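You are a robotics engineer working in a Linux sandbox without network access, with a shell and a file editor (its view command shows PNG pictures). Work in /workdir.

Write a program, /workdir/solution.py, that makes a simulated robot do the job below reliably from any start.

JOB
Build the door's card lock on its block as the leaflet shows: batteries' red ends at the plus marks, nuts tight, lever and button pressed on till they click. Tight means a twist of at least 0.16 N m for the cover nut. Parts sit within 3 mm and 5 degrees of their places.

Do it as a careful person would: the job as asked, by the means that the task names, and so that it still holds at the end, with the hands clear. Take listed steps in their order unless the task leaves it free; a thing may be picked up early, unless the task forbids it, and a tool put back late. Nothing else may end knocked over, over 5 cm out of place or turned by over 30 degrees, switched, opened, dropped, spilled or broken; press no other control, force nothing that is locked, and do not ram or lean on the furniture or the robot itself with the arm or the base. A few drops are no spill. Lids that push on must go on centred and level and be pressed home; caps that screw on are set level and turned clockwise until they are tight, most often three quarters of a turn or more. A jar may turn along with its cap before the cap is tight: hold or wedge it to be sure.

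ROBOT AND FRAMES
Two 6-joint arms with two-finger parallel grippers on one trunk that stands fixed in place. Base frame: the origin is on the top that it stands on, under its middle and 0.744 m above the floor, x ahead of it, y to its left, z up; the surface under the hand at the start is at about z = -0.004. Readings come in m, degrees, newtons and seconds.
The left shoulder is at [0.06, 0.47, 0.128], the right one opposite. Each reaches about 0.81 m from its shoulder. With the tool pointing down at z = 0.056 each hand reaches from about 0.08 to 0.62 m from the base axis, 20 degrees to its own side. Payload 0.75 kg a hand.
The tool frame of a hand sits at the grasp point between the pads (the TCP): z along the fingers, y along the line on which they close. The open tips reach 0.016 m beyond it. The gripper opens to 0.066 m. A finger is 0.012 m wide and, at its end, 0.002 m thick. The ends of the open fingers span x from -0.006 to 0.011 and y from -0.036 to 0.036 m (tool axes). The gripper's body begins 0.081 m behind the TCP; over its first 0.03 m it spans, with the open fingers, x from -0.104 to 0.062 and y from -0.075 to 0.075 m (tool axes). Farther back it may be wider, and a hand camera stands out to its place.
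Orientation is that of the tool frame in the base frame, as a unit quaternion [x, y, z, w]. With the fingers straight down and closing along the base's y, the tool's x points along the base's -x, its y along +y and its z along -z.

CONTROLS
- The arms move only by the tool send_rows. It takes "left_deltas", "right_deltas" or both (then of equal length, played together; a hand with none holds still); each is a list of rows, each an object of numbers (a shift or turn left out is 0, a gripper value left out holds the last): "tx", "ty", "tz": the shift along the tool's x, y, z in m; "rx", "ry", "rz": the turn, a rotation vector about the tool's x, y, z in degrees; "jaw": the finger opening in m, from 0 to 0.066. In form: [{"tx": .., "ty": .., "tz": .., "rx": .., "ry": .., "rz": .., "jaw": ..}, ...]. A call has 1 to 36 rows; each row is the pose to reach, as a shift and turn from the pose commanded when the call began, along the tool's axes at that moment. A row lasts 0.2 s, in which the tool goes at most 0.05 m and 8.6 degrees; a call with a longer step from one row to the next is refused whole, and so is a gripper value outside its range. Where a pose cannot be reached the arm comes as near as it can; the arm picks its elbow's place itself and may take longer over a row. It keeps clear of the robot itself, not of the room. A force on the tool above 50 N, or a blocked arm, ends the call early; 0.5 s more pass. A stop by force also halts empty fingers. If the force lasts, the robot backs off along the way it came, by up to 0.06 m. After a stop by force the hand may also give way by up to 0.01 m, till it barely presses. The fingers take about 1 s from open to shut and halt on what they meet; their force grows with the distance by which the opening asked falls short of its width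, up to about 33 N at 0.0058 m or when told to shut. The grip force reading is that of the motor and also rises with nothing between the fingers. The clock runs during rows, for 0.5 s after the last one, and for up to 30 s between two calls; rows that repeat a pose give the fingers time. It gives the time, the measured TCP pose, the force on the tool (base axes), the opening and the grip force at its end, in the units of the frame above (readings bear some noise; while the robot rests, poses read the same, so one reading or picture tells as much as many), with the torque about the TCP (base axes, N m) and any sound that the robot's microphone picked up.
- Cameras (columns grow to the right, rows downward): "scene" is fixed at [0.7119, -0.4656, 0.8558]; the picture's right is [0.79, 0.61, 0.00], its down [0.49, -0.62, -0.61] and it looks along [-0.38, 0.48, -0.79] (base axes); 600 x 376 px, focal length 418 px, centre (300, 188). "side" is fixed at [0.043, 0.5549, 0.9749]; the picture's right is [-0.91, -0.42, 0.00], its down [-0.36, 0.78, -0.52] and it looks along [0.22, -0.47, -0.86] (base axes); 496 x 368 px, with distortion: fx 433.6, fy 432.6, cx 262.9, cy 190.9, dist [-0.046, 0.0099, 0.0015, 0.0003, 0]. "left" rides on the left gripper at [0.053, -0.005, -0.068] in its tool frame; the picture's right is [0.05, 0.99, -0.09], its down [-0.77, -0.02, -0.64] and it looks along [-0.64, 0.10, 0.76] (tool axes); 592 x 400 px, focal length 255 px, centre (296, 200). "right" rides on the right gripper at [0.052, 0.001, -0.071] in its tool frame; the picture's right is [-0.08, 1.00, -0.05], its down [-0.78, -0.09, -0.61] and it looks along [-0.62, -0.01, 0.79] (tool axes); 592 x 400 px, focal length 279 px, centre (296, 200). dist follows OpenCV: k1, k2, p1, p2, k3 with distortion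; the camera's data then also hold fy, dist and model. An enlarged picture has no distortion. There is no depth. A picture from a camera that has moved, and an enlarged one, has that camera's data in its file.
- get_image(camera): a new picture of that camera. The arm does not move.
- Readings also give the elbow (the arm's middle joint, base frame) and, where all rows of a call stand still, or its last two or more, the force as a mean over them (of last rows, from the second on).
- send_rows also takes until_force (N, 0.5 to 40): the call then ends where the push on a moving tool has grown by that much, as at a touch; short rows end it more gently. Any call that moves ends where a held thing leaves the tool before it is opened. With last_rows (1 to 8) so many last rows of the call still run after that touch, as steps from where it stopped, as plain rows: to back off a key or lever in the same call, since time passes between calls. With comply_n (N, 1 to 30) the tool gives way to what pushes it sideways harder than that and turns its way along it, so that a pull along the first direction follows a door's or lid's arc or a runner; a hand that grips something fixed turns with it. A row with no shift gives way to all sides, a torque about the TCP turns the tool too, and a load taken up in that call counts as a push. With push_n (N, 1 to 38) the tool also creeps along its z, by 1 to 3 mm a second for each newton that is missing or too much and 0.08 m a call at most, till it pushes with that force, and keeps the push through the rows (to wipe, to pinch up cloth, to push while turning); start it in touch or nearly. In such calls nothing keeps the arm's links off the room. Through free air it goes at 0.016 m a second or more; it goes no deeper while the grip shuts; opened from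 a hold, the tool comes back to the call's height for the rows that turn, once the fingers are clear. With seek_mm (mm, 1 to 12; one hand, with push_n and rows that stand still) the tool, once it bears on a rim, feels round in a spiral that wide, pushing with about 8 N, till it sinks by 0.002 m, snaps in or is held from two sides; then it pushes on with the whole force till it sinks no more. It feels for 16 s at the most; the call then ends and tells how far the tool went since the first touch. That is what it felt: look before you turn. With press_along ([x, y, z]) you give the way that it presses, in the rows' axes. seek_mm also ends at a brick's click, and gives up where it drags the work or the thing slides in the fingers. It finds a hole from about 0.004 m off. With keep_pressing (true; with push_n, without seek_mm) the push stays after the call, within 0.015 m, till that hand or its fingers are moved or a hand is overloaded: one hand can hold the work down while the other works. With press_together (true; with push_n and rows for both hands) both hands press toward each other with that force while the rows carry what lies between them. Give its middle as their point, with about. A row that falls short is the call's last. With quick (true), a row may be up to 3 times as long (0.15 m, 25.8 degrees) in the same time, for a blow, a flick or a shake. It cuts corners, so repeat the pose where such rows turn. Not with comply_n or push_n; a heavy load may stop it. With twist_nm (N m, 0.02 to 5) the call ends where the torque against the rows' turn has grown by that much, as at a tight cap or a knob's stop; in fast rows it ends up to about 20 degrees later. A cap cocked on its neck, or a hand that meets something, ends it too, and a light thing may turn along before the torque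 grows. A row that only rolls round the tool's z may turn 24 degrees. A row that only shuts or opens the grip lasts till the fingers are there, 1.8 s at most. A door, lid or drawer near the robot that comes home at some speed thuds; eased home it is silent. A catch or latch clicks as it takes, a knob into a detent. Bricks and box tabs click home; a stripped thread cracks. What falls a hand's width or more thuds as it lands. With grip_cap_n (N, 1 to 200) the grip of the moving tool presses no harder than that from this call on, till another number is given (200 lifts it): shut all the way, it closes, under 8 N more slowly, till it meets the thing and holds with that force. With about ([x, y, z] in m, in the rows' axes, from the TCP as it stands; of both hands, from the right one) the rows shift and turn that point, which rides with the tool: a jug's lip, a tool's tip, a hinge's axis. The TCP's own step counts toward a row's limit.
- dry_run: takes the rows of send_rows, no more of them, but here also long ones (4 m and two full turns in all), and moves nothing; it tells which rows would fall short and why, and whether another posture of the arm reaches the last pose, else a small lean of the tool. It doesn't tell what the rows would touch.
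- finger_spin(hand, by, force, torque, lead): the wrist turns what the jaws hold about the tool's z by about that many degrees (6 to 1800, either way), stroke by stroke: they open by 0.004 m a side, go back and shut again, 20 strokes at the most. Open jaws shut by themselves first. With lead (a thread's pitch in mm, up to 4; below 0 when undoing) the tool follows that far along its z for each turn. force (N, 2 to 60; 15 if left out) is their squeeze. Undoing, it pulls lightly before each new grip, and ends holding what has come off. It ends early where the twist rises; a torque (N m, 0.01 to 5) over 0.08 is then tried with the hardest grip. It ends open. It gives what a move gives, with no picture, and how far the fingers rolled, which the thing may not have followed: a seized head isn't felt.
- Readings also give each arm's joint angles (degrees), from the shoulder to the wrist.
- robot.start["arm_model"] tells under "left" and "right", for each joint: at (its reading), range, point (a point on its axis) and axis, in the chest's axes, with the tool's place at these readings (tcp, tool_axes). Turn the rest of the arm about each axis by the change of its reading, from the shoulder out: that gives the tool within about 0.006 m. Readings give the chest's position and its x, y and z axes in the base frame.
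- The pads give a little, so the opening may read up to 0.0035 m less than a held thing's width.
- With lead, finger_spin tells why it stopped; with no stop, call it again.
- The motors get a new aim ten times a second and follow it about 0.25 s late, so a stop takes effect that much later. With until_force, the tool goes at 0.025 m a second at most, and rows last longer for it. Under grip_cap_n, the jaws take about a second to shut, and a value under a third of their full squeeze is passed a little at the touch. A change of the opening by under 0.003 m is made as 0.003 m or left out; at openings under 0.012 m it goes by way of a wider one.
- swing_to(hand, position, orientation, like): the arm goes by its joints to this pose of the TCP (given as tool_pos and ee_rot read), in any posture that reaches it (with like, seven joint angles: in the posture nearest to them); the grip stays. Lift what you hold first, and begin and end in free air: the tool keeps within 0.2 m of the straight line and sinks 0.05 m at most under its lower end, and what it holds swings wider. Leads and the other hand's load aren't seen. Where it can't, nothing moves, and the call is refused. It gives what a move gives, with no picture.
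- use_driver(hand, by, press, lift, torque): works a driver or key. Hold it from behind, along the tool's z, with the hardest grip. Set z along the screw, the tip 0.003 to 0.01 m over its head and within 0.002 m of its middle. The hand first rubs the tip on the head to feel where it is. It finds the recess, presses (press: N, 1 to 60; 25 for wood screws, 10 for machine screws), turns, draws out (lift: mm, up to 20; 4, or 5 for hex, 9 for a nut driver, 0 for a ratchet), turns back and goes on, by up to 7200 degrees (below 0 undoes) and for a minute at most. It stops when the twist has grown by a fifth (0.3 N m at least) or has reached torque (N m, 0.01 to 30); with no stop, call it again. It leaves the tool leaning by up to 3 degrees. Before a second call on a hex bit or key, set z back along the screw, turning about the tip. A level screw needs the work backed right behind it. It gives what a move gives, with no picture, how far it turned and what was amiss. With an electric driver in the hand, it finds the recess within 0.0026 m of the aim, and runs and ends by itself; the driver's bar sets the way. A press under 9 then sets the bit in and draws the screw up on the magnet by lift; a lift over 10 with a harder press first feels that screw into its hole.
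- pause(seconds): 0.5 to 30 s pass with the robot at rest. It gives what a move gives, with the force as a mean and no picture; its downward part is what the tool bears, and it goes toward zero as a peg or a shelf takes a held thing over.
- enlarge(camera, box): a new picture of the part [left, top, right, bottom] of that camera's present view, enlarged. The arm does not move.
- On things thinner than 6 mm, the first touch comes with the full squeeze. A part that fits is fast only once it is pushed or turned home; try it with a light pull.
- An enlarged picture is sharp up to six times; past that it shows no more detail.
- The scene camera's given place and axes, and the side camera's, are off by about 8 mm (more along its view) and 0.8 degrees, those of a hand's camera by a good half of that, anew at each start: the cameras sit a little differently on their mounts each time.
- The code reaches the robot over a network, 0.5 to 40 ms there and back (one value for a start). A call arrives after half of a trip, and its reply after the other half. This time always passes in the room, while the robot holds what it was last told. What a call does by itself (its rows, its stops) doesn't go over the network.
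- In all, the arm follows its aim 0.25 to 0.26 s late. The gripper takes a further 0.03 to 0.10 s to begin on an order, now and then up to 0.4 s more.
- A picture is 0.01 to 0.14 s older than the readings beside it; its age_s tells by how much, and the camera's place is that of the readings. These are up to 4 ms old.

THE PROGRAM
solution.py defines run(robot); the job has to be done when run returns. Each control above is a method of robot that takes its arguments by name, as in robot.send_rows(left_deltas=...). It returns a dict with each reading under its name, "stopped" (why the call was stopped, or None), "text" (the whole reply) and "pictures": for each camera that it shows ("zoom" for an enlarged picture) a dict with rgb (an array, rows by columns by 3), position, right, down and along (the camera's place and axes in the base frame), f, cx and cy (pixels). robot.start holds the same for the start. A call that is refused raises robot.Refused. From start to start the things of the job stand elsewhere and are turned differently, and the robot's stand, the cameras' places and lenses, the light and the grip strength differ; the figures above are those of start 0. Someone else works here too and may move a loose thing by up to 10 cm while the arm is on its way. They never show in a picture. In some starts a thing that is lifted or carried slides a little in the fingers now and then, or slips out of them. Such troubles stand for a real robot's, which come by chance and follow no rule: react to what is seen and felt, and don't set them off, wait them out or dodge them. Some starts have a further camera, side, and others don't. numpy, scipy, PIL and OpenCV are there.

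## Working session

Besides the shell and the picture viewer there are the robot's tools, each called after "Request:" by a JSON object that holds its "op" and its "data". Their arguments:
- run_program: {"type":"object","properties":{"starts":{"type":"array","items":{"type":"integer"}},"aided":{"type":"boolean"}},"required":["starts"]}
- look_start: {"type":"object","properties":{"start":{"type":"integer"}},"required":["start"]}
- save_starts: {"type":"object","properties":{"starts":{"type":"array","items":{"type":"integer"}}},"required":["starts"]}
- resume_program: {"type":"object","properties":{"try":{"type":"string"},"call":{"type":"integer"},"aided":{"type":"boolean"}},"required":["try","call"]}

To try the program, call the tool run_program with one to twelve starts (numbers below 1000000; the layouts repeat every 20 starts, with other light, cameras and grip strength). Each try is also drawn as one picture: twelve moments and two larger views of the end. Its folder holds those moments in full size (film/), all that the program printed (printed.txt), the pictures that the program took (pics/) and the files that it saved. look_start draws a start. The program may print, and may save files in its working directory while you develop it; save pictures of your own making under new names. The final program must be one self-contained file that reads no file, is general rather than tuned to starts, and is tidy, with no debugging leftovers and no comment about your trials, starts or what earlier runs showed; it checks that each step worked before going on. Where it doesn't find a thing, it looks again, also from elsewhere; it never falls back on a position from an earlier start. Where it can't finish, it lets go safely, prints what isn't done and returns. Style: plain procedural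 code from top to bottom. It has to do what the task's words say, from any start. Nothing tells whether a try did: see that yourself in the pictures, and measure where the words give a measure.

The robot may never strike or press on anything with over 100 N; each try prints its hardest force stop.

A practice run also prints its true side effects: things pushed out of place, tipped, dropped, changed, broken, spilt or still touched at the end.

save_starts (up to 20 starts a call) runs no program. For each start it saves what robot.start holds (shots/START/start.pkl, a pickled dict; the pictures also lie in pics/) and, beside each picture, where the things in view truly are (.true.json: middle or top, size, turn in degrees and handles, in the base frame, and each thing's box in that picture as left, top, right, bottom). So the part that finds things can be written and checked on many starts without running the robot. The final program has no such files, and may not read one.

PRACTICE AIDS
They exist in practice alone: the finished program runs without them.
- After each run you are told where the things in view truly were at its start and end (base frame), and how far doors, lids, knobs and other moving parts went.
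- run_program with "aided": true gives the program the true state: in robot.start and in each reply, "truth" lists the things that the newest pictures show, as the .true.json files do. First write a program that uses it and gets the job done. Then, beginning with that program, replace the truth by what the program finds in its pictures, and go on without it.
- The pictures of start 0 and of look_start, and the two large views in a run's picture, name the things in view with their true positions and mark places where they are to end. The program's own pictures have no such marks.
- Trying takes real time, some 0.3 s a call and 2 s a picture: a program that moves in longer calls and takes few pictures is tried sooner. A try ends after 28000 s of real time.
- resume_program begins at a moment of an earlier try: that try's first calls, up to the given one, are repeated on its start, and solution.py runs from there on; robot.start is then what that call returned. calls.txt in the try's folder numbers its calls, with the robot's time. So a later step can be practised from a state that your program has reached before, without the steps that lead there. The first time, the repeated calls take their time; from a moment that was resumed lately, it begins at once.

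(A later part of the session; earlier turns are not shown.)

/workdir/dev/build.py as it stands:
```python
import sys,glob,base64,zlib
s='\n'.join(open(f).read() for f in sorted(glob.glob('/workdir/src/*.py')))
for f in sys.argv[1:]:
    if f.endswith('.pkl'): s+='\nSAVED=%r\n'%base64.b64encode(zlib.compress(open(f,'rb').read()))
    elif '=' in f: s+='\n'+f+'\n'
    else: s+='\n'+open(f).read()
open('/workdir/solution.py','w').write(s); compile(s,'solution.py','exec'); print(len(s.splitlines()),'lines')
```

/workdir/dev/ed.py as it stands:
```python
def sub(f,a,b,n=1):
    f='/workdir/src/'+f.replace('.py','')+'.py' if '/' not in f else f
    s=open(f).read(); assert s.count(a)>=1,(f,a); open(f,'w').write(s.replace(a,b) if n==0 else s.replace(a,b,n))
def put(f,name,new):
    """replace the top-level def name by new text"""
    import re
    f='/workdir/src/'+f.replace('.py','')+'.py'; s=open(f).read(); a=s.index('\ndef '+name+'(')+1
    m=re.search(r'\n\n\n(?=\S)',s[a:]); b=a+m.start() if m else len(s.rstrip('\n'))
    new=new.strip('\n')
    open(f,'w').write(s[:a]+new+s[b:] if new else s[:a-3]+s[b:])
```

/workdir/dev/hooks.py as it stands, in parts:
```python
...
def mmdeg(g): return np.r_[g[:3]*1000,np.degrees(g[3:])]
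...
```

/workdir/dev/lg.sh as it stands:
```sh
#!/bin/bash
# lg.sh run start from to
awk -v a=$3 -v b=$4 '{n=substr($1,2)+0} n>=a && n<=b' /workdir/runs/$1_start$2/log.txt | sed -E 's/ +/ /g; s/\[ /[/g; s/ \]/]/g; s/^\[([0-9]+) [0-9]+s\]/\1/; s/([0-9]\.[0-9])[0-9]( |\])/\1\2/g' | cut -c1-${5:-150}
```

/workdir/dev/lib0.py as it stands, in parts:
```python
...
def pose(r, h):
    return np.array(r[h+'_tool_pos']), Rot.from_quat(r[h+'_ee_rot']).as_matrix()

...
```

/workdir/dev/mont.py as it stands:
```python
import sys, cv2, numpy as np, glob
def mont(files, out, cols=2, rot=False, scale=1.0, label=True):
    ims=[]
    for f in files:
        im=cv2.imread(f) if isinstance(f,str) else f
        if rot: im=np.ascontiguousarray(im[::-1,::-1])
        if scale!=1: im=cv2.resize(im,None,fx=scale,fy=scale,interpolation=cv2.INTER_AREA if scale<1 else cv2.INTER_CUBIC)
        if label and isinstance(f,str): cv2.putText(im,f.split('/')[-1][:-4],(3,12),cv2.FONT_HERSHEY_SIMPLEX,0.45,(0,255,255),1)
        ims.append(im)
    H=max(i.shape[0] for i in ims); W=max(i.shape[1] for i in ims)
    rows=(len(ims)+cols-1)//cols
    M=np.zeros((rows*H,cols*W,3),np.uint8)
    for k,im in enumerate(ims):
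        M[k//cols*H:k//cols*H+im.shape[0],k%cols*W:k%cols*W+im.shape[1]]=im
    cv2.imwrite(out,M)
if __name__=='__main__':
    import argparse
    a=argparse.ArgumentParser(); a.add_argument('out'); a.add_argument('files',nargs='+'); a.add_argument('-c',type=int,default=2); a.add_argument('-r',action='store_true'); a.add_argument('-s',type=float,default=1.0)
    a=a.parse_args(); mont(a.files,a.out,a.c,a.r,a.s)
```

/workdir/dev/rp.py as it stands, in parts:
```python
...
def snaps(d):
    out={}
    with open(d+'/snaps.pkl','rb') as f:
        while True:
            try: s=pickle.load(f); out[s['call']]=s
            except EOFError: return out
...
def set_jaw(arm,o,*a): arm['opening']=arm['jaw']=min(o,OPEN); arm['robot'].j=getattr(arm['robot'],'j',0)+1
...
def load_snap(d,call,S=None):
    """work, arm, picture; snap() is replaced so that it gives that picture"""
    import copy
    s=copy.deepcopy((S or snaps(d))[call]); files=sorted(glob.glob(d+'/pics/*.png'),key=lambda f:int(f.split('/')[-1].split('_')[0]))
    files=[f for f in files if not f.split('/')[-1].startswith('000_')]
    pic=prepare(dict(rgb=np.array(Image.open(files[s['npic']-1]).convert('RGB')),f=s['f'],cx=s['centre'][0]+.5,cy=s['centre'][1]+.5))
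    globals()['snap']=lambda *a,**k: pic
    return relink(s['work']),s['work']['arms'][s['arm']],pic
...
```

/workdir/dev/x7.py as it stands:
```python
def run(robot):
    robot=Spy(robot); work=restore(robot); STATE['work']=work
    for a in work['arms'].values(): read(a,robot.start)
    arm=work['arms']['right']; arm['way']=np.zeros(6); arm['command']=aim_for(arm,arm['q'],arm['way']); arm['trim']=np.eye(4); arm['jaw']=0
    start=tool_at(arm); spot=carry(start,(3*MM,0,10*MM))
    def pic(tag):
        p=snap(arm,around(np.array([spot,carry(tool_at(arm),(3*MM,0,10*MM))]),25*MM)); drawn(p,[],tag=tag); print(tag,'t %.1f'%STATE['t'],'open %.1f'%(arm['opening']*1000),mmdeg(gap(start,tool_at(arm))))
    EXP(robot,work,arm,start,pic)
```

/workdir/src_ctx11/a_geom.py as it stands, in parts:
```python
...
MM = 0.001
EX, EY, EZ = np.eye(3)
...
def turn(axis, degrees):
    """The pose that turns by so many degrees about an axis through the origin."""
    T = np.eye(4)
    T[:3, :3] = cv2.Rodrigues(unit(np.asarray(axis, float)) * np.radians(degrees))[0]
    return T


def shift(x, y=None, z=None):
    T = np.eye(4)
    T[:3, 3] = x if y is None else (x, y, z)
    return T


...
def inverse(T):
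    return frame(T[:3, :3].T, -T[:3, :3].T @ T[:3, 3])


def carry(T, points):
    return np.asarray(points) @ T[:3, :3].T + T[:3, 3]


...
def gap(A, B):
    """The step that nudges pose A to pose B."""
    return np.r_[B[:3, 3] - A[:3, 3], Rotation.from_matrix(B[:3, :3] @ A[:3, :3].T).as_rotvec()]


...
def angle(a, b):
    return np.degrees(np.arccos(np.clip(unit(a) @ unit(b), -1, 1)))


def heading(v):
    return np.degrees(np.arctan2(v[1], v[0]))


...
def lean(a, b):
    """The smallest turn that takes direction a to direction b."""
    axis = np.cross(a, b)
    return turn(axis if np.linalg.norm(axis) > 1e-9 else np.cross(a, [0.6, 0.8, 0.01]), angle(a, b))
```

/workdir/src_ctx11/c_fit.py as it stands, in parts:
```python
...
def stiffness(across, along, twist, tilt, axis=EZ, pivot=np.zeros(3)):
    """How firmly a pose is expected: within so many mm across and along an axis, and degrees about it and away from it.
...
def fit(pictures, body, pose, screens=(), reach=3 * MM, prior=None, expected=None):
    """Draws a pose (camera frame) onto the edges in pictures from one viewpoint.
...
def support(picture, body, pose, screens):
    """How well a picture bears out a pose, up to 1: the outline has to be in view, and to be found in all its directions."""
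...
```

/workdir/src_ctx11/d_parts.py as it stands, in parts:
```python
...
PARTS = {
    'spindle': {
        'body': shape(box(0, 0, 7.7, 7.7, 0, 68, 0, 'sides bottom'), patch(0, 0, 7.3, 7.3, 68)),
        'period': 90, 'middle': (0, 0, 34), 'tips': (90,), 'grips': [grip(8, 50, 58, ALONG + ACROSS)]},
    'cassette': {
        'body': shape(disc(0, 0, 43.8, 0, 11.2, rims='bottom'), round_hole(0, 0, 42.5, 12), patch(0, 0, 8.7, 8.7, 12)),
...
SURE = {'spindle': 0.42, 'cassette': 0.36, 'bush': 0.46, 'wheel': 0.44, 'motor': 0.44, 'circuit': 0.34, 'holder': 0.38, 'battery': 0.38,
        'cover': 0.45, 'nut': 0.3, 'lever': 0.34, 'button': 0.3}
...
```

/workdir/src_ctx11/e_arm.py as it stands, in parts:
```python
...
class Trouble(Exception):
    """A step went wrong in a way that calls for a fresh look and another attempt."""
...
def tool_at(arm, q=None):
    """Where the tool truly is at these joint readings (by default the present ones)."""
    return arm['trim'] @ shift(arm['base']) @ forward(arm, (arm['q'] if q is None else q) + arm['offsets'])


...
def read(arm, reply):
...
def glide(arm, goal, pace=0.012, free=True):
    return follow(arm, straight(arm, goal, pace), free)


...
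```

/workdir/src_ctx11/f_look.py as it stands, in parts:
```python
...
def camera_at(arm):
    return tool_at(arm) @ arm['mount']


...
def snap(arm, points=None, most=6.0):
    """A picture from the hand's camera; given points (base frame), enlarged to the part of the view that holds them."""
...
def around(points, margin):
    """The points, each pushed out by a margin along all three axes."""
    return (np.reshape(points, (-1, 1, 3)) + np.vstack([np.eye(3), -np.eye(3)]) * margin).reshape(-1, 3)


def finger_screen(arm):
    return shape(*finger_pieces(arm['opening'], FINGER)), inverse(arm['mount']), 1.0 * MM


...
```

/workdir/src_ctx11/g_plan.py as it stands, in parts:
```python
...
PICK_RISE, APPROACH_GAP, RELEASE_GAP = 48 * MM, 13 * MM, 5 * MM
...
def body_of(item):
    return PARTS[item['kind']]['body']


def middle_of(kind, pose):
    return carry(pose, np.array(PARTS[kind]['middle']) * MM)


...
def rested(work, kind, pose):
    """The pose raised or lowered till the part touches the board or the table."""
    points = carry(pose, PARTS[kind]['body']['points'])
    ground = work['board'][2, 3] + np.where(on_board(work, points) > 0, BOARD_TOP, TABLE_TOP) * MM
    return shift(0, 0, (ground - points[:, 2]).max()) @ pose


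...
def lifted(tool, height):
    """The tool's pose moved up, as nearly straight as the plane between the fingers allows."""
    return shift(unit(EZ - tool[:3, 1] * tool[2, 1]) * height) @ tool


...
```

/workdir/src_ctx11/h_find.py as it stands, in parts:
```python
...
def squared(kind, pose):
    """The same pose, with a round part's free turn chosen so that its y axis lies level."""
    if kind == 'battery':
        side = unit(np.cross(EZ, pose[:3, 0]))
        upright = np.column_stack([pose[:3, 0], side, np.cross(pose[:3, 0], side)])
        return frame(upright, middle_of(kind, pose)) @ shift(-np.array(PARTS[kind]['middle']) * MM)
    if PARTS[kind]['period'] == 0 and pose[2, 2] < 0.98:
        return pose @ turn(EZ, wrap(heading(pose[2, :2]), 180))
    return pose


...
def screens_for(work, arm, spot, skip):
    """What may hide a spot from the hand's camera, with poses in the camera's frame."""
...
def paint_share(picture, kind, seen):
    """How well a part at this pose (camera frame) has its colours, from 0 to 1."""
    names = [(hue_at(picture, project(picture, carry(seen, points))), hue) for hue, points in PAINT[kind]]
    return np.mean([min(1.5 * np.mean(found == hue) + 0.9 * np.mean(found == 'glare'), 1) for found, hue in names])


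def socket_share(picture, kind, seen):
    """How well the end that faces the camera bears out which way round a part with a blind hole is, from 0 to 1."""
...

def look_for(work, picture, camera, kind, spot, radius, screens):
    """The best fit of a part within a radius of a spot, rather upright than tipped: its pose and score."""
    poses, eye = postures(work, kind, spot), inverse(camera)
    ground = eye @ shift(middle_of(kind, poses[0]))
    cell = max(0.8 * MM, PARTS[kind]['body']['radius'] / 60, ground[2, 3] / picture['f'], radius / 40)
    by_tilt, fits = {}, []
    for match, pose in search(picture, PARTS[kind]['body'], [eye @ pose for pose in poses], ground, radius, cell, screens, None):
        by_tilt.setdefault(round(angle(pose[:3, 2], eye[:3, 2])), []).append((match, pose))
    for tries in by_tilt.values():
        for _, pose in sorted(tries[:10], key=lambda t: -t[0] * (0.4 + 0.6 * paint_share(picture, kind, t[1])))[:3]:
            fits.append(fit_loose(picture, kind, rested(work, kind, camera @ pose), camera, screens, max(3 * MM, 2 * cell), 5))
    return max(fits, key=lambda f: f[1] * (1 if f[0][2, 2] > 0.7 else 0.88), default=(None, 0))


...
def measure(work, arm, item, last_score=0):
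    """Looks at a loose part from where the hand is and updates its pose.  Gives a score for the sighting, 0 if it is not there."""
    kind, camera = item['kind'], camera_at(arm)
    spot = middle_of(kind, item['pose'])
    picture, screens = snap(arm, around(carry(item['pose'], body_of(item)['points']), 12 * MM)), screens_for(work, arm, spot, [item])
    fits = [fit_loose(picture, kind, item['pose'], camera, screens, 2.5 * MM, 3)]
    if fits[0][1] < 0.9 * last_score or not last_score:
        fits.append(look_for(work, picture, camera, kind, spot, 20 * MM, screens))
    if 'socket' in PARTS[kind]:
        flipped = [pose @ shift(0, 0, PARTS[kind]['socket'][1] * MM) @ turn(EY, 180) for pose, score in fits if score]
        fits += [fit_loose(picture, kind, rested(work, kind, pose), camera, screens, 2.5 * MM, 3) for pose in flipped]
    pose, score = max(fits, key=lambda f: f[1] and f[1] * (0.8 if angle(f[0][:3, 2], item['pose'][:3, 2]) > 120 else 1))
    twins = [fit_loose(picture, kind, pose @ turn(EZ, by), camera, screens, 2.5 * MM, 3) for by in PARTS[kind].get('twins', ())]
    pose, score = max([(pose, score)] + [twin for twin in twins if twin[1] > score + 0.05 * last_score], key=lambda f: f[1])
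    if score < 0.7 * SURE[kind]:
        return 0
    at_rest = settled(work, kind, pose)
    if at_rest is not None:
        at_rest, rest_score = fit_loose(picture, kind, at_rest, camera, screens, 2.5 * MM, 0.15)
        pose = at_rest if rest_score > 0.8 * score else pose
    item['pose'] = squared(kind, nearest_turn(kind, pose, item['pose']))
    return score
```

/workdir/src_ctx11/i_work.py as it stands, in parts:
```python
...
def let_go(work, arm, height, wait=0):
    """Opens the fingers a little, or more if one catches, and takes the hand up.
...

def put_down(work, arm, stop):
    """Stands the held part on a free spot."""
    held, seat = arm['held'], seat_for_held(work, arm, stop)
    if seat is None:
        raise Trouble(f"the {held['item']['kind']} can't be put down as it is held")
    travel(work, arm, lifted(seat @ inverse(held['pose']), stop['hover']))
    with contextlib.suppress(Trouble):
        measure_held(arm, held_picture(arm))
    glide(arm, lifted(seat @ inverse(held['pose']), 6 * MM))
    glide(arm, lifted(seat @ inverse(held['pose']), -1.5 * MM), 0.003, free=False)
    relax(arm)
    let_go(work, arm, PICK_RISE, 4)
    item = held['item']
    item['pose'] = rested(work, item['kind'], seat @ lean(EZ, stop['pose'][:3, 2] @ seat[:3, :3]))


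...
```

View /workdir/v/a.png

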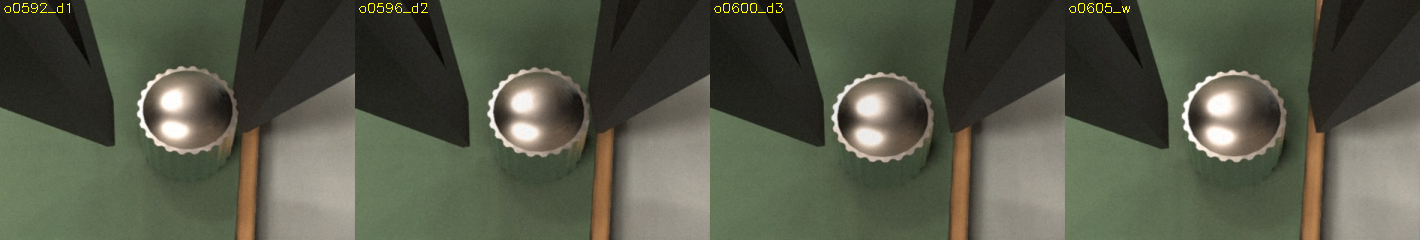

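```bash
cd /workdir && rm -f v/a.png; cd runs/043_start110; python3 ../../dev/mont.py ../../v/a.png o1551_h_nut.jpg o1561_m_nut.jpg o1564_m_nut.jpg o1567_m_nut.jpg -c 2 -s 0.9; cd ../..; cat dev/rp.py; dev/lg.sh 043 110 1558 1567
```

```text
exec(open('/workdir/dev/base.py').read())
from PIL import Image
def snaps(d):
    out={}
    with open(d+'/snaps.pkl','rb') as f:
        while True:
            try: s=pickle.load(f); out[s['call']]=s
            except EOFError: return out
class Stub:
    def __init__(s,arm): s.arm=arm; s.n=0
    def dry_run(s,**k):
        rows=list(k.values())[0]; r=rows[-1]; s.n+=1
        T=shift(-s.arm['shoulder']*(1,1,0))@forward(s.arm,s.arm['command'])@frame(Rotation.from_rotvec([r['rx'],r['ry'],r['rz']],degrees=True).as_matrix(),(r['tx'],r['ty'],r['tz']))
        a=np.array([[21,55,-56,145],[-8,45,-67,162],[156,-30,-99,46],[-176,-59,-95,66],[2,34,-13,153.]]); a[[0,1,4],1]-=(66-s.arm['opening']*1000)*np.array([.3,.4,.5]); W=carry(T,np.vstack([a[:,:3],a[:,:3]*(1,-1,1)])/1000)*1000
        return {'text':'row %d (x)'%len(rows) if (np.hypot(W[:,0],W[:,1])+.318*W[:,2]-np.tile(a[:,3],2)).min()<5 else 'ok'}
def set_jaw(arm,o,*a): arm['opening']=arm['jaw']=min(o,OPEN); arm['robot'].j=getattr(arm['robot'],'j',0)+1
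def relink(work):
    work.setdefault('failed holds',[])
    for a in work['arms'].values(): a['robot']=Stub(a); a['barred']={}
    for i in work['items']:
        if i['step']: i['step']=next(s for s in STEPS if s['kind']==i['kind'] and np.allclose(s['seat'][:2,3],i['step']['seat'][:2,3],atol=0.003))
    return work
def load_snap(d,call,S=None):
    """work, arm, picture; snap() is replaced so that it gives that picture"""
    import copy
    s=copy.deepcopy((S or snaps(d))[call]); files=sorted(glob.glob(d+'/pics/*.png'),key=lambda f:int(f.split('/')[-1].split('_')[0]))
    files=[f for f in files if not f.split('/')[-1].startswith('000_')]
    pic=prepare(dict(rgb=np.array(Image.open(files[s['npic']-1]).convert('RGB')),f=s['f'],cx=s['centre'][0]+.5,cy=s['centre'][1]+.5))
    globals()['snap']=lambda *a,**k: pic
    return relink(s['work']),s['work']['arms'][s['arm']],pic
def mmdeg(g): return np.r_[g[:3]*1000,np.degrees(g[3:])]
def collect(dirs,kind,tags='mhc'):
    """[pictures, pose (camera frame, after the program's own fit), screens, info]"""
    out=[]
    for d in dirs:
        S=snaps(d); calls=sorted(S)
        for f in sorted(glob.glob(d+f'/o*_[{tags}]_{kind}.jpg')):
            n=f.split('/')[-1]; call,tag=int(n[1:5]),n[6]
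            if call not in S or call==calls[-1]: continue
            work,arm,pic=load_snap(d,call,S); eye=inverse(camera_at(arm))
            if tag=='h':
                try: measure_held(arm,pic)
                except Trouble: continue
                out.append([[pic],inverse(arm['mount'])@arm['held']['pose'],[finger_screen(arm)],dict(name=d[-7:]+n,arm=arm,tag=tag)])
            else:
                c=[i for i in work['items'] if i['kind']==kind and i['pose'] is not None]
                if not c: continue
                item=min(c,key=lambda i:np.linalg.norm(i['pose'][:3,3]-tool_at(arm)[:3,3]))
                if measure(work,arm,item): out.append([[pic],eye@item['pose'],screens_for(work,arm,item['pose'][:3,3],[item]),dict(name=d[-7:]+n,arm=arm,tag=tag,work=work)])
    return out
def survey_views(d,n=0):
    """work (as after that survey), list of (arm, picture, record)"""
    f=sorted(glob.glob(d+'/views_*.pkl'),key=lambda f:int(f.split('_')[-1][:-4]))[n]; call=int(f.split('_')[-1][:-4])
    st=min(glob.glob(d+'/state_*.pkl'),key=lambda f:abs(int(f.split('_')[-2])-call)); work=relink(pickle.load(open(st,'rb'))); out=[]
    for v in pickle.load(open(f,'rb')):
        arm=dict(work['arms'][v['arm']],q=v['q'],trim=np.eye(4),opening=OPEN)
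        out.append((arm,prepare(dict(rgb=cv2.imread(d+'/'+v['file'])[...,::-1],f=v['f'],cx=v['centre'][0]+.5,cy=v['centre'][1]+.5)),v))
    return work,out
1558 glide err [-1.6 -0.5 1.9 -0.2 0.0 -0.2] F [-0.2 -1. -5.1] z 77.1
1558 plan nut right w 20.0 tilt -56 ('via', array([0.24, 0. , 0.0])) q [64. 21. 108. 39. 27. -63.] cpu 1.4
1559 travel left err [-2.3 -0.9 0.2 -0.2 0.3 0.1] q [13. -24. 117. -0. 89. -2.] took 8
1560 travel right err [-3.7 -2.0 -3.9 -0.3 0.0 0.2] q [64. 16. 106. 31. 33. -53.] took 5
1561 measure nut True share 0.2 moved [-3.4 -25.2 -10.3 -82.5 43.8 -46.7] tilt 0.0 rest -0.3
1561 plan nut left w 20.0 tilt 0 direct q [71. 38. 71. -0. 73. -86.] cpu 0.2
1562 travel right err [1.0 -0.6 2.0 0.1 -0.4 0.1] q [13. -24. 116. -0. 88. -9.] took 5
1563 travel left err [2.1 -0.1 -1.8 -0.3 -0.3 0.0] q [71. 35. 67. -1. 79. -86.] took 6
1564 measure nut True share 0.4 moved [-0.8 21.2 10.3 70.5 -67.1 68.6] tilt 89.6 rest 0.1
1564 plan nut right w 20.0 tilt -56 ('via', array([0.24, 0. , 0.0])) q [64. 20. 109. 38. 26. -60.] cpu 1.4
1565 travel left err [-0.0 -0.6 1.1 0.0 0.3 -0.4] q [13. -23. 116. -1. 89. -2.] took 8
1566 travel right err [0.2 0.3 -1.7 -0.6 0.5 -0.0] q [64. 16. 106. 29. 34. -49.] took 5
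1567 measure nut False share 0.0 moved [0. 0. 0. 0. 0. 0.] tilt 89.6 rest 0.1
1567 TROUBLE the nut is not where it was ['do_step', 'bring', 'take_hold']
```

View /workdir/v/a.png

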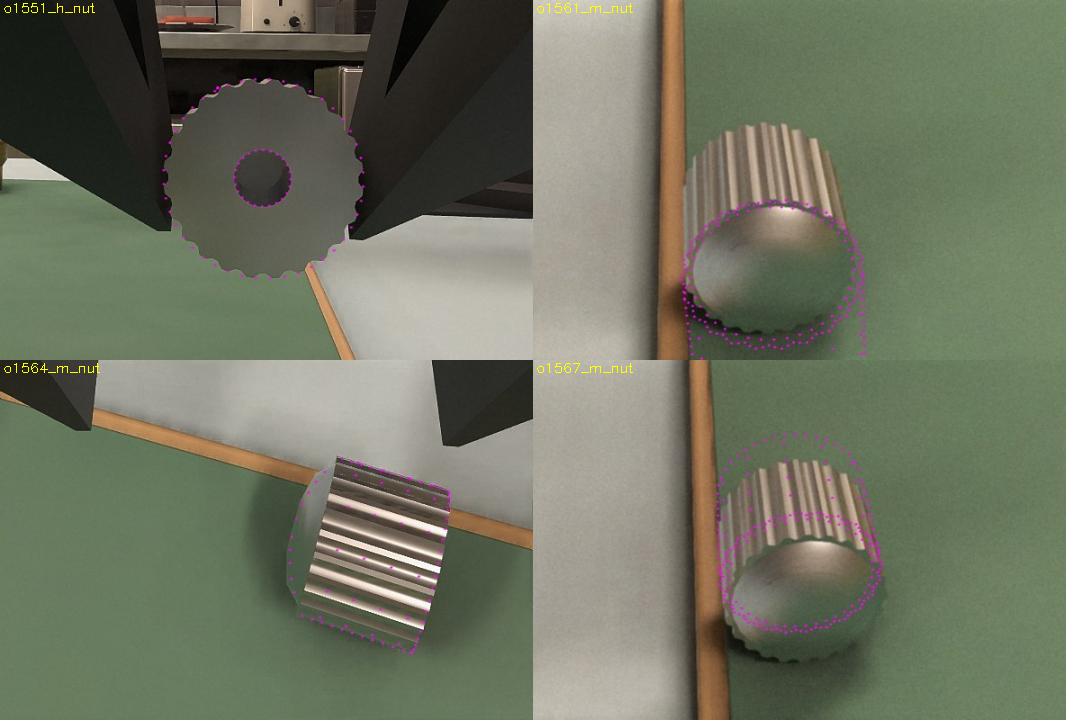

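```bash
cd /workdir && cat > dev/t7.py <<'EOF'
exec(open('/workdir/dev/rp.py').read())
d='runs/043_start110'; S=snaps(d)
F=fit_loose
def fit_loose(picture,kind,pose,camera,screens,*a):
    r=F(picture,kind,pose,camera,screens,*a); seen=inverse(camera)@r[0]
    print('  ',(middle_of(kind,r[0])*1000).round(1),'tilt %.0f head %.0f'%(angle(r[0][:3,2],EZ),heading(r[0][:3,2])),'score %.2f sup %.2f paint %.2f sock %.2f'%(r[1],support(picture,PARTS[kind]['body'],seen,screens),paint_share(picture,kind,seen),socket_share(picture,kind,seen)))
    return r
for c in (1458,1561,1567):
    work,arm,pic=load_snap(d,c,S); item=next(i for i in work['items'] if i['kind']=='nut' and not i['step'])
    print(c,(middle_of('nut',item['pose'])*1000).round(1)); print(measure(work,arm,item))
EOF
python3 dev/t7.py; cat src/c_fit.py | sed -n 60,205p
```

```text
1458 [ 315.1 -515.7    5.8]
   [ 314.8 -516.5    6.7] tilt 180 head -142 score 0.14 sup 0.32 paint 1.00 sock 0.00
   [ 314.8 -516.6    6.1] tilt 180 head 52 score 0.13 sup 0.35 paint 1.00 sock 0.00
   [ 314.8 -516.6    6.1] tilt 180 head 52 score 0.13 sup 0.35 paint 1.00 sock 0.00
   [ 314.8 -516.6    6.1] tilt 180 head 52 score 0.13 sup 0.35 paint 1.00 sock 0.00
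   [ 313.  -511.1    5.1] tilt 1 head 100 score 0.13 sup 0.13 paint 1.00 sock 1.00
   [ 314.3 -516.8    6.9] tilt 2 head -13 score 0.36 sup 0.36 paint 1.00 sock 1.00
   [ 332.  -528.7    4.6] tilt 1 head -40 score 0.03 sup 0.03 paint 0.90 sock 1.00
   [ 311.6 -509.7    6. ] tilt 90 head 103 score 0.13 sup 0.13 paint 1.00 sock 1.00
   [ 312.9 -509.6    6.3] tilt 90 head 94 score 0.12 sup 0.12 paint 1.00 sock 1.00
   [ 314.4 -510.5    6.2] tilt 88 head -178 score 0.09 sup 0.09 paint 1.00 sock 1.00
   [ 314.5 -510.8    7.5] tilt 126 head 2 score 0.05 sup 0.12 paint 0.75 sock 0.00
   [ 312.3 -508.8    7.5] tilt 125 head 106 score 0.05 sup 0.13 paint 1.00 sock 0.00
   [ 314.5 -521.9    7.7] tilt 126 head -88 score 0.03 sup 0.09 paint 1.00 sock 0.00
   [ 314.3 -516.7    7.1] tilt 2 head -37 score 0.37 sup 0.37 paint 1.00 sock 1.00
   [ 314.2 -516.7    4.8] tilt 178 head 175 score 0.12 sup 0.32 paint 1.00 sock 0.00
   [ 314.4 -516.7    7.4] tilt 2 head -38 score 0.38 sup 0.38 paint 1.00 sock 1.00
   [ 314.4 -516.7    7.4] tilt 2 head -31 score 0.38 sup 0.38 paint 1.00 sock 1.00
   [ 314.5 -516.8    7.3] tilt 0 head -57 score 0.37 sup 0.37 paint 1.00 sock 1.00
0.3792162303113334
1561 [235.   -0.   17.2]
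   [235.3   0.2  17. ] tilt 90 head -89 score 0.08 sup 0.08 paint 1.00 sock 1.00
   [224.8   8.3  17.1] tilt 89 head -162 score 0.10 sup 0.10 paint 1.00 sock 1.00
   [230.8  -5.3  16.6] tilt 92 head 92 score 0.15 sup 0.35 paint 1.00 sock 0.00
   [224.7   2.5  17.9] tilt 87 head -165 score 0.13 sup 0.13 paint 1.00 sock 1.00
   [228.7  -6.   18.6] tilt 125 head -44 score 0.13 sup 0.14 paint 1.00 sock 1.00
   [229.5  -7.4  18.7] tilt 126 head -62 score 0.14 sup 0.14 paint 1.00 sock 1.00
   [226.1  -9.2  18.3] tilt 126 head -48 score 0.10 sup 0.09 paint 1.00 sock 1.00
   [227.8  -1.4  15.7] tilt 179 head 23 score 0.05 sup 0.12 paint 1.00 sock 0.00
   [227.8  -1.4  15.7] tilt 179 head 23 score 0.05 sup 0.12 paint 1.00 sock 0.00
   [227.8  -1.4  15.7] tilt 179 head 23 score 0.05 sup 0.12 paint 1.00 sock 0.00
   [226.8   0.4  15.4] tilt 2 head 101 score 0.14 sup 0.14 paint 1.00 sock 1.00
   [230.2  -4.   15.8] tilt 1 head 166 score 0.18 sup 0.18 paint 1.00 sock 1.00
   [231.  -16.6  15.5] tilt 3 head 92 score 0.20 sup 0.23 paint 0.75 sock 1.00
   [235.3   1.3  17.2] tilt 90 head 91 score 0.05 sup 0.12 paint 1.00 sock 0.00
   [231.4 -18.2  15.4] tilt 176 head -107 score 0.06 sup 0.16 paint 1.00 sock 0.00
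   [231.3 -16.2  15. ] tilt 4 head 69 score 0.22 sup 0.26 paint 0.75 sock 1.00
   [231.4 -16.4  15.4] tilt 4 head 74 score 0.24 sup 0.28 paint 0.75 sock 1.00
   [231.2 -16.7  15.3] tilt 0 head -34 score 0.22 sup 0.26 paint 0.75 sock 1.00
0.23916263317754602
1567 [230.5  -3.9  17.3]
   [230.1  -5.7  16.9] tilt 90 head -87 score 0.18 sup 0.17 paint 1.00 sock 1.00
   [230.6  -4.5  16.4] tilt 89 head 92 score 0.16 sup 0.37 paint 1.00 sock 0.00
   [224.    8.   16.8] tilt 90 head -164 score 0.12 sup 0.12 paint 1.00 sock 1.00
   [225.2  -2.2  17.6] tilt 92 head -166 score 0.17 sup 0.16 paint 1.00 sock 1.00
   [228.3  -5.7  18.6] tilt 128 head -45 score 0.10 sup 0.10 paint 1.00 sock 1.00
   [225.8  -9.1  18.5] tilt 126 head -47 score 0.14 sup 0.13 paint 1.00 sock 1.00
   [228.7  -7.2  18.6] tilt 126 head -59 score 0.14 sup 0.15 paint 1.00 sock 1.00
   [226.9  -1.5  15.6] tilt 179 head 54 score 0.05 sup 0.13 paint 1.00 sock 0.00
   [226.9  -1.5  15.6] tilt 179 head 54 score 0.05 sup 0.13 paint 1.00 sock 0.00
   [226.9  -1.5  15.6] tilt 179 head 54 score 0.05 sup 0.13 paint 1.00 sock 0.00
   [229.9  -3.8  15.4] tilt 1 head -152 score 0.18 sup 0.18 paint 1.00 sock 1.00
   [227.    0.2  15.8] tilt 2 head 35 score 0.14 sup 0.14 paint 1.00 sock 1.00
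   [231.  -16.8  15.2] tilt 3 head 55 score 0.20 sup 0.24 paint 0.75 sock 1.00
   [230.5  -4.8  16.7] tilt 90 head 93 score 0.15 sup 0.36 paint 1.00 sock 0.00
   [230.7 -18.   15.6] tilt 177 head -114 score 0.05 sup 0.13 paint 0.75 sock 0.00
   [231.  -16.5  15.1] tilt 4 head 57 score 0.20 sup 0.24 paint 0.75 sock 1.00
   [230.8 -16.8  15.5] tilt 4 head 39 score 0.19 sup 0.23 paint 0.75 sock 1.00
0
    for picture in sorted(pictures, key=lambda p: -p['f']):
        at, normal, use = in_picture(picture, placed, along)
        use &= free
        free &= ~use
        if use.any():
            pixel = placed[use, 2] / picture['f']
            pixels = int(np.clip(reach / np.median(pixel), 3, 40))
            offset, clear = find_steps(picture[body.get('by', 'tones')], at[use], normal[use], pixels)
            level = (((at[use] - picture['centre']) * normal[use]).sum(1)[:, None] + offset) / picture['f']
            found.append((points[use], normal[use], level, clear, pixel, index[use]))
    return [np.concatenate(column) for column in zip(*found)] if found else None


def misfit(matches, pose, width):
    """Each sample's distance from its likeliest step (m), its weight, and how the distance changes with the pose."""
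    points, normal, level, clear, pixel, _ = matches
    placed = carry(pose, points)
    distance = (normal * placed[:, :2]).sum(1)[:, None] - level * placed[:, 2:]
    width = np.maximum(width, 0.9 * pixel)[:, None]
    weight = clear / (1 + (distance / width) ** 2) ** 2
    rows, best = np.arange(len(points)), weight.argmax(1)
    slope = np.c_[normal, -level[rows, best]]
    return distance[rows, best], weight[rows, best], np.c_[slope, np.cross(placed - pose[:3, 3], slope)]


def stiffness(across, along, twist, tilt, axis=EZ, pivot=np.zeros(3)):
    """How firmly a pose is expected: within so many mm across and along an axis, and degrees about it and away from it.

    The pivot, given from the pose's origin, is the point that the shifts refer to."""
    part = np.outer(axis, axis)
    K, lever = np.zeros((6, 6)), np.eye(6)
    K[:3, :3] = part / (along * MM) ** 2 + (np.eye(3) - part) / (across * MM) ** 2
    K[3:, 3:] = part / np.radians(twist) ** 2 + (np.eye(3) - part) / np.radians(tilt) ** 2
    lever[:3, 3:] = np.cross(np.eye(3), pivot).T
    return lever.T @ K @ lever


def fit(pictures, body, pose, screens=(), reach=3 * MM, prior=None, expected=None):
    """Draws a pose (camera frame) onto the edges in pictures from one viewpoint.

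    Gives the pose, the share of its edges that were found, and how firmly they fix it."""
    prior = stiffness(20, 20, 20, 20) if prior is None else prior
    expected = pose if expected is None else expected
    weight, firmness = np.zeros(1), np.zeros((6, 6))
    for width in np.geomspace(reach / 2, 0.15 * MM, 4):
        matches = match_edges(pictures, body, pose, screens, 2.2 * width)
        if matches is None or len(matches[0]) < 12:
            return pose, 0.0, np.zeros((6, 6))
        noise = np.maximum(2.5 * matches[4], 1.5 * width)
        for _ in range(5):
            distance, weight, slope = misfit(matches, pose, width)
            pull = slope.T * (weight / noise ** 2)
            firmness = pull @ slope
            pose = nudge(pose, np.linalg.solve(firmness + prior, prior @ gap(pose, expected) - pull @ distance))
    return pose, misfit(matches, pose, 0.35 * MM)[1].mean(), firmness


def fit_widely(picture, body, pose, screens, scatter, prior, count=8):
    """The best of several fits that start up to about scatter (m) away from a pose: its pose and share."""
    swing = np.degrees(1.5 * scatter / body['radius'])
    spread = np.linalg.inv(prior + stiffness(scatter / MM, scatter / MM, swing, swing))
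    starts = np.random.default_rng(0).multivariate_normal(np.zeros(6), spread, count // 2)
    fits = [fit([picture], body, nudge(pose, start), screens, 2.5 * MM, prior, pose)[:2] for start in (np.zeros(6), *starts, *-starts)]
    return max(fits, key=lambda f: f[1] - 0.005 * gap(pose, f[0]) @ prior @ gap(pose, f[0]))


def support(picture, body, pose, screens):
    """How well a picture bears out a pose, up to 1: the outline has to be in view, and to be found in all its directions."""
    matches = match_edges([picture], body, pose, screens, 1 * MM)
    if matches is None:
        return 0.0
    sights = unit(carry(pose, matches[0]))
    length = 1 / cKDTree(sights).query_ball_point(sights, 1.5 * MM / np.linalg.norm(pose[:3, 3]), return_length=True)
    ways = np.radians(np.arange(0, 180, 22.5))
    facing = (matches[1] @ (np.cos(ways), np.sin(ways))) ** 4 * length[:, None]
    shares = misfit(matches, pose, 0.35 * MM)[1] @ facing / (facing.sum(0) + 0.01)
    in_view = len(sights) / max(len(seen_edges(body, pose)[0]), 1)
    return np.sqrt(shares.min() * shares.mean()) * min(in_view / 0.6, 1)


def flatten(picture, ground, half, cell):
    """The picture's tones on a square of the ground plane (its pose in the camera's frame), and where there are any."""
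    n = int(half / cell)
    from_cells = np.c_[ground[:3, :2] * cell, carry(ground, (-n * cell, -n * cell, 0))]
    warp = np.array([[picture['f'], 0, picture['centre'][0]], [0, picture['f'], picture['centre'][1]], [0, 0, 1]]) @ from_cells
    blur = 0.4 * cell * picture['f'] / max(ground[2, 3], 0.03)
    tones = cv2.GaussianBlur(picture['tones'], (0, 0), blur) if blur > 0.6 else picture['tones']
    flags, size = cv2.INTER_LINEAR | cv2.WARP_INVERSE_MAP, (2 * n + 1, 2 * n + 1)
    covered = cv2.warpPerspective(np.ones(tones.shape[:2], np.float32), warp, size, flags=flags)
    return cv2.warpPerspective(tones, warp, size, flags=flags, borderMode=cv2.BORDER_REPLICATE), covered > 0.99


def grain(tones, covered):
    """The direction of the edges at each place, as a vector at twice their angle and up to 1 long."""
    tones = np.sqrt(np.sqrt(tones + 0.0004))
    gx, gy = cv2.Sobel(tones, -1, 1, 0, scale=0.25), cv2.Sobel(tones, -1, 0, 1, scale=0.25)
    moments = np.dstack([(gx * gx - gy * gy).sum(2), 2 * (gx * gy).sum(2), (gx * gx + gy * gy).sum(2)])
    moments = cv2.GaussianBlur(moments, (0, 0), 0.6)
    return cv2.GaussianBlur(moments[..., :2] / (moments[..., 2:] + 0.05 ** 2) * covered[..., None], (0, 0), 0.7)


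def cast(points, along, ground, cell):
    """Edge samples (camera frame) thrown onto the ground plane: their cells and their grain."""
    back = inverse(ground)
    eye, ends = back[:3, 3], carry(back, np.stack([points, points + along * 1e-4]))
    ends = (eye + (ends - eye) * (eye[2] / np.maximum(eye[2] - ends[..., 2:], 1e-3)))[..., :2] / cell
    cells, first = np.unique(np.round(ends[0]) @ (1, 1j), return_index=True)
    way = unit(ends[1] - ends[0])[first]
    return np.c_[cells.real, cells.imag].astype(int), np.c_[way[:, 1] ** 2 - way[:, 0] ** 2, -2 * way[:, 0] * way[:, 1]]


def match_grain(field, cells, pattern, n):
    """How well the pattern at these cells fits the field, for every shift of up to n cells from its middle."""
    middle = len(field) // 2
    keep = (np.abs(cells) <= middle - n).all(1)
    if keep.sum() < 8:
        return np.zeros((2 * n + 1, 2 * n + 1), np.float32)
    cells, low, high = cells[keep], cells[keep].min(0), cells[keep].max(0)
    stamp = np.zeros((*(high - low + 1)[::-1], 2), np.float32)
    np.add.at(stamp, tuple((cells - low).T[::-1]), pattern[keep] / len(cells))
    window = field[middle - n + low[1]:middle + n + high[1] + 1, middle - n + low[0]:middle + n + high[0] + 1]
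    return cv2.matchTemplate(window, stamp, cv2.TM_CCORR)


def search(picture, body, poses, ground, radius, cell, screens=(), keep=4):
    """The best few of these poses (camera frame), each slid by up to radius along the ground plane."""
    stamps = []
    for pose in poses:
        points, along, _ = seen_edges(body, pose, screens)
        points, along = carry(pose, points), along @ pose[:3, :3].T
        use = in_picture(picture, points, along, -0.5 * radius * picture['f'] / max(pose[2, 3], 0.05))[2]
        if use.sum() >= 8:
            stamps.append((pose, *cast(points[use], along[use], ground, cell)))
    if not stamps:
        return []
    n = int(radius / cell)
    half = min(max(np.abs(cells).max() for _, cells, _ in stamps) + n + 2, 450) * cell
    field, peaks = grain(*flatten(picture, ground, half, cell)), []
    for pose, cells, pattern in stamps:
        score = match_grain(field, cells, pattern, n)
        rows, columns = np.nonzero(score >= cv2.dilate(score, np.ones((5, 5), np.uint8)))
        for i in np.argsort(-score[rows, columns])[:4]:
            slide = ground[:3, :2] @ (columns[i] - n, rows[i] - n) * cell
            peaks.append((score[rows[i], columns[i]], shift(slide) @ pose))
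    return sorted(peaks, key=lambda peak: -peak[0])[:keep]
```

```bash
cd /workdir && cat >> dev/t7.py <<'EOF'
print('----')
for c in (1561,1567):
  work,arm,pic=load_snap(d,c,S); item=next(i for i in work['items'] if i['kind']=='nut' and not i['step']); cam=camera_at(arm); sc=screens_for(work,arm,item['pose'][:3,3],[item])
  for y in (-6.5,-7.5,-8.5):
    for by in (0,5,10):
      p=shift(0.2306,y*MM,0.0167)@turn(EZ,-88)@turn(EY,90)@shift(0,0,-8.5*MM)@turn(EZ,by)
      fit_loose(pic,'nut',p,cam,sc,2.5*MM,3)
EOF
python3 dev/t7.py | sed -n '/----/,$p'
```

```text
----
   [230.9  -8.   16.8] tilt 88 head -88 score 0.28 sup 0.28 paint 1.00 sock 1.00
   [230.9  -7.8  16.8] tilt 88 head -88 score 0.29 sup 0.26 paint 1.00 sock 1.00
   [230.9  -6.9  16.1] tilt 87 head -88 score 0.50 sup 0.24 paint 1.00 sock 1.00
   [230.9  -8.   16.8] tilt 89 head -88 score 0.28 sup 0.28 paint 1.00 sock 1.00
   [230.9  -7.8  16.8] tilt 88 head -88 score 0.30 sup 0.27 paint 1.00 sock 1.00
   [230.9  -6.9  16.1] tilt 87 head -88 score 0.50 sup 0.24 paint 1.00 sock 1.00
   [230.9  -8.   16.8] tilt 88 head -88 score 0.29 sup 0.28 paint 1.00 sock 1.00
   [230.9  -8.2  16.9] tilt 87 head -88 score 0.32 sup 0.28 paint 1.00 sock 1.00
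   [230.9  -6.9  16.1] tilt 87 head -88 score 0.50 sup 0.24 paint 1.00 sock 1.00
   [230.4  -7.   16.1] tilt 90 head -87 score 0.24 sup 0.24 paint 1.00 sock 1.00
   [230.7  -7.5  16.5] tilt 86 head -88 score 0.30 sup 0.25 paint 1.00 sock 1.00
   [230.7  -7.   16. ] tilt 87 head -88 score 0.45 sup 0.24 paint 1.00 sock 1.00
   [230.6  -8.   16.6] tilt 89 head -86 score 0.29 sup 0.29 paint 1.00 sock 1.00
   [230.7  -7.7  16.5] tilt 89 head -88 score 0.27 sup 0.24 paint 1.00 sock 1.00
   [230.7  -7.   16. ] tilt 87 head -88 score 0.45 sup 0.24 paint 1.00 sock 1.00
   [230.5  -7.9  16.6] tilt 89 head -86 score 0.29 sup 0.29 paint 1.00 sock 1.00
   [230.5  -6.6  15.1] tilt 88 head -88 score 0.32 sup 0.25 paint 1.00 sock 1.00
   [230.7  -7.   16. ] tilt 87 head -88 score 0.45 sup 0.24 paint 1.00 sock 1.00
```

```bash
cd /workdir && cat > /tmp/e.py <<'EOF'
exec(open('/workdir/dev/ed.py').read())
sub('h_find',"PARTS[kind]['period'] == 0 and pose[2, 2] < 0.98:","PARTS[kind]['period'] == 0 and abs(pose[2, 2]) < 0.98:")
sub('h_find','''def look_for(''','''def other_way_round(work, picture, kind, fits, camera, screens):
    """Fresh fits, end for end, for those that have a part's blind hole at the wrong end."""
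    wrong = [pose for pose, _ in fits if socket_share(picture, kind, inverse(camera) @ pose) < 0.9]
    flipped = [pose @ shift(0, 0, PARTS[kind]['socket'][1] * MM) @ turn(EY, 180) for pose in wrong]
    return [fit_loose(picture, kind, rested(work, kind, pose), camera, screens, 2.5 * MM, 3) for pose in flipped]


def look_for(''')
sub('h_find','''    return max(fits, key=lambda f: f[1] * (1 if f[0][2, 2] > 0.7''','''    fits += other_way_round(work, picture, kind, fits, camera, screens)
    return max(fits, key=lambda f: f[1] * (1 if f[0][2, 2] > 0.7''')
sub('h_find','''    if fits[0][1] < 0.9 * last_score or not last_score:
        fits.append(look_for(work, picture, camera, kind, spot, 20 * MM, screens))
    if 'socket' in PARTS[kind]:
        flipped = [pose @ shift(0, 0, PARTS[kind]['socket'][1] * MM) @ turn(EY, 180) for pose, score in fits if score]
        fits += [fit_loose(picture, kind, rested(work, kind, pose), camera, screens, 2.5 * MM, 3) for pose in flipped]
''','''    fits += other_way_round(work, picture, kind, fits, camera, screens)
    if fits[0][1] < 0.9 * last_score or not last_score:
        fits.append(look_for(work, picture, camera, kind, spot, 20 * MM, screens))
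''')
put('i_work','let_go','''def let_go(work, arm, height, dip=0):
    """Opens the fingers a little, or more if one catches, and takes the hand up.  A dip before that wipes off a part that clings to a pad."""
    held = arm['held']
    held['item']['pose'], arm['held'], arm['load'] = tool_at(arm) @ held['pose'], None, 0
    for wider in (0, 10 * MM, 20 * MM):
        set_jaw(arm, held['width'] + PARTS[held['item']['kind']].get('release gap', RELEASE_GAP) + wider)
        start = tool_at(arm)
        if dip:
            glide(arm, lifted(start, -dip), 0.002, free=False)
        glide(arm, lifted(start, 14 * MM), 0.005, free=False)
        if arm['force'][2] > -8 or gap(start, tool_at(arm))[2] > 5 * MM:
            break
        glide(arm, start, 0.005, free=False)
    else:
        raise Trouble(f"the fingers won't come off the {held['item']['kind']}")
    glide(arm, lifted(start, height), 0.008)
''')
sub('i_work','''    let_go(work, arm, PICK_RISE, 4)
    item = held['item']
    item['pose'] = rested(work, item['kind'], seat @ lean(EZ, stop['pose'][:3, 2] @ seat[:3, :3]))
''','''    item, down = held['item'], tool_at(arm)
    let_go(work, arm, PICK_RISE / 2, 3 * MM)
    item['pose'] = rested(work, item['kind'], seat @ lean(EZ, stop['pose'][:3, 2] @ seat[:3, :3]))
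    if clings(arm, held):
        glide(arm, lifted(down, -4 * MM), 0.004, free=False)
        set_jaw(arm, arm['jaw'] + 8 * MM)
    glide(arm, lifted(down, PICK_RISE), 0.008)
''')
sub('i_work','''def put_down(''','''def clings(arm, held):
    """Whether a part that was held and let go is seen to hang on one of the pads."""
    kind, body, eye, screens = held['item']['kind'], body_of(held['item']), inverse(arm['mount']), [finger_screen(arm)]
    picture = snap(arm, around(carry(tool_at(arm) @ held['pose'], body['points']), 12 * MM))
    poses = [eye @ shift(0, side * (arm['opening'] - held['width']) / 2, 0) @ held['pose'] for side in (1, -1)]
    fits = [fit([picture], body, pose, screens, 2.5 * MM, stiffness(1.5, 1.5, 5, 5))[0] for pose in poses]
    return max(support(picture, body, pose, screens) for pose in fits) > 0.8 * SURE[kind]


def put_down(''')
EOF
python3 /tmp/e.py; python3 dev/build.py; python3 dev/t7.py | sed '/----/,$d' | grep -v "^   "; cat > dev/e1.py <<'EOF'
def EXP(robot,work,arm,start,pic):
    item=next(i for i in work['items'] if i['kind']=='nut' and not i['step'])
    held={'item':item,'pose':np.array(HELD),'width':0.02}
    S=support
    def sup(*a):
        r=S(*a); print('   sup %.2f'%r); return r
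    globals()['support']=sup
    set_jaw(arm,25*MM); glide(arm,lifted(start,24*MM),0.005,free=False); print('no dip',clings(arm,held))
    glide(arm,lifted(start,-4*MM),0.004,free=False); glide(arm,lifted(start,24*MM),0.005,free=False); print('dip',clings(arm,held)); pic('end')
EOF
python3 - <<'EOF'
exec(open('/workdir/dev/rp.py').read())
S=snaps('/workdir/runs/043_start110'); open('/tmp/held','w').write('HELD='+repr(S[603]['work']['arms']['right']['held']['pose'].tolist()).replace(' ',''))
EOF
python3 dev/build.py dev/hooks.py dev/x7.py dev/e1.py runs/043_start110/state_588_12.pkl $(cat /tmp/held)
```

```text
2142 lines
1458 [ 315.1 -515.7    5.8]
0.3914102454133535
1561 [235.   -0.   17.2]
0.49748134708887887
1567 [230.5  -3.9  17.3]
0.45009310948492764
2296 lines
```

Request:
{"op": "resume_program", "data": {"try": "043_start110", "call": 606}}

```text
start 110: the program ran to its end; ended at 1019 s after 7 calls; force stops 0; side effects: wj lock nut is still touched; picture: runs/047_start110/film.png
truly, at the start (base frame, m): square spindle middle [0.473, 0.269, 0.044], turned 165.0 degrees; spring cassette middle [0.485, 0.414, 0.016], turned -139.0 degrees; clutch wheel middle [0.369, 0.249, 0.016], turned -95.0 degrees; bolt bush middle [0.184, 0.269, 0.005], turned -51.0 degrees; lock motor middle [0.297, 0.278, 0.02], turned -139.0 degrees; reader circuit middle [0.383, 0.426, 0.015], turned -147.0 degrees; battery holder middle [0.48, -0.377, 0.014], turned 57.0 degrees; lock battery middle [0.288, -0.271, 0.017], turned -128.0 degrees; lock battery middle [0.506, -0.218, 0.017], turned 22.0 degrees; lock battery middle [0.419, -0.24, 0.017], turned -39.0 degrees; lock cover middle [0.304, 0.045, 0.031], turned -77.0 degrees; cover nut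 middle [0.355, -0.176, 0.018], turned -74.0 degrees; cover nut middle [0.31, -0.328, 0.018], turned -51.0 degrees; bolt button middle [0.36, -0.312, 0.021], turned -105.0 degrees; lock lever middle [0.243, 0.301, 0.028], turned -178.0 degrees; lock block middle [0.433, 0.027, 0.052], turned -88.0 degrees
truly, at the end (base frame, m): square spindle middle [0.431, 0.082, 0.07], turned 2.0 degrees; lock cover middle [0.434, 0.028, 0.075], turned -88.0 degrees; cover nut middle [0.226, -0.001, 0.044], turned -149.0 degrees; cover nut middle [0.439, -0.109, 0.093], turned 97.0 degrees; bolt button middle [0.36, -0.312, 0.021], turned -105.0 degrees; lock lever middle [0.244, 0.301, 0.028], turned -178.0 degrees; door lock work board middle [0.373, 0.025, 0.015], turned -88.0 degrees; lock block middle [0.433, 0.027, 0.052], turned -88.0 degrees; card lock leaflet middle [0.651, 0.036, 0.131], turned -87.0 degrees
   sup 0.14
   sup 0.62
no dip True
   sup 0.15
   sup 0.60
dip True
end t 1019.1 open 24.6 [ 0.13 -0.16 24.16 -0.18  0.08  0.03]
```

```bash
cd /workdir && cat runs/047_start110/log.txt | cut -c1-150; grep -h feel runs/046_start110/log.txt | head -3 | cut -c1-150;  cat > dev/e1.py <<'EOF'
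def EXP(robot,work,arm,start,pic):
    item=next(i for i in work['items'] if i['kind']=='nut' and not i['step'])
    held={'item':item,'pose':np.array(HELD),'width':0.02}
    def check(tag):
        d=mmdeg(gap(start,tool_at(arm)))[:3]; F=arm['force']
        glide(arm,lifted(start,14*MM),0.005,free=False); c=clings(arm,held); print(tag,d,F,c); return c
    set_jaw(arm,25*MM); check('none')
    for d in (3,4,5,6,7,8,10):
        glide(arm,lifted(start,-d*MM),0.004,free=False); pic('d%d'%d)
        if not check(d): break
EOF
python3 dev/build.py dev/hooks.py dev/x7.py dev/e1.py runs/043_start110/state_588_12.pkl $(cat /tmp/held)
```

```text
[589 1010s]   jaw 25.0 -> 24.6 tips -43.8 F [-1.7 -2.  -2.3]
[590 1013s]   feel  err [-0.53  0.18  0.18  0.    0.01  0.03] F [ 0.2  1.5 -5.4] z 49.5
[592 1016s]   feel  err [ 0.14  0.69  0.31  0.09 -0.04 -0.  ] F [1.3 1.2 2.5] z 21.6
[593 1019s]   feel  err [-0.13 -0.23  0.16 -0.18  0.08  0.03] F [-0.3  0.3 -5.7] z 49.5
[590 1012s]   feel  err [ 0.01 -0.21 -1.6  -0.   -0.   -0.  ] F [-2.1 -4.7  1. ] z 22.5
[591 1014s]   feel  err [-0.28  0.13  0.39  0.    0.    0.01] F [-0.3 -0.3 -6.2] z 33.7
[593 1016s]   feel  err [-0.51 -0.9   0.   -0.   -0.   -0.  ] F [-0.7 -0.1  2.1] z 25.3
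2297 lines
```

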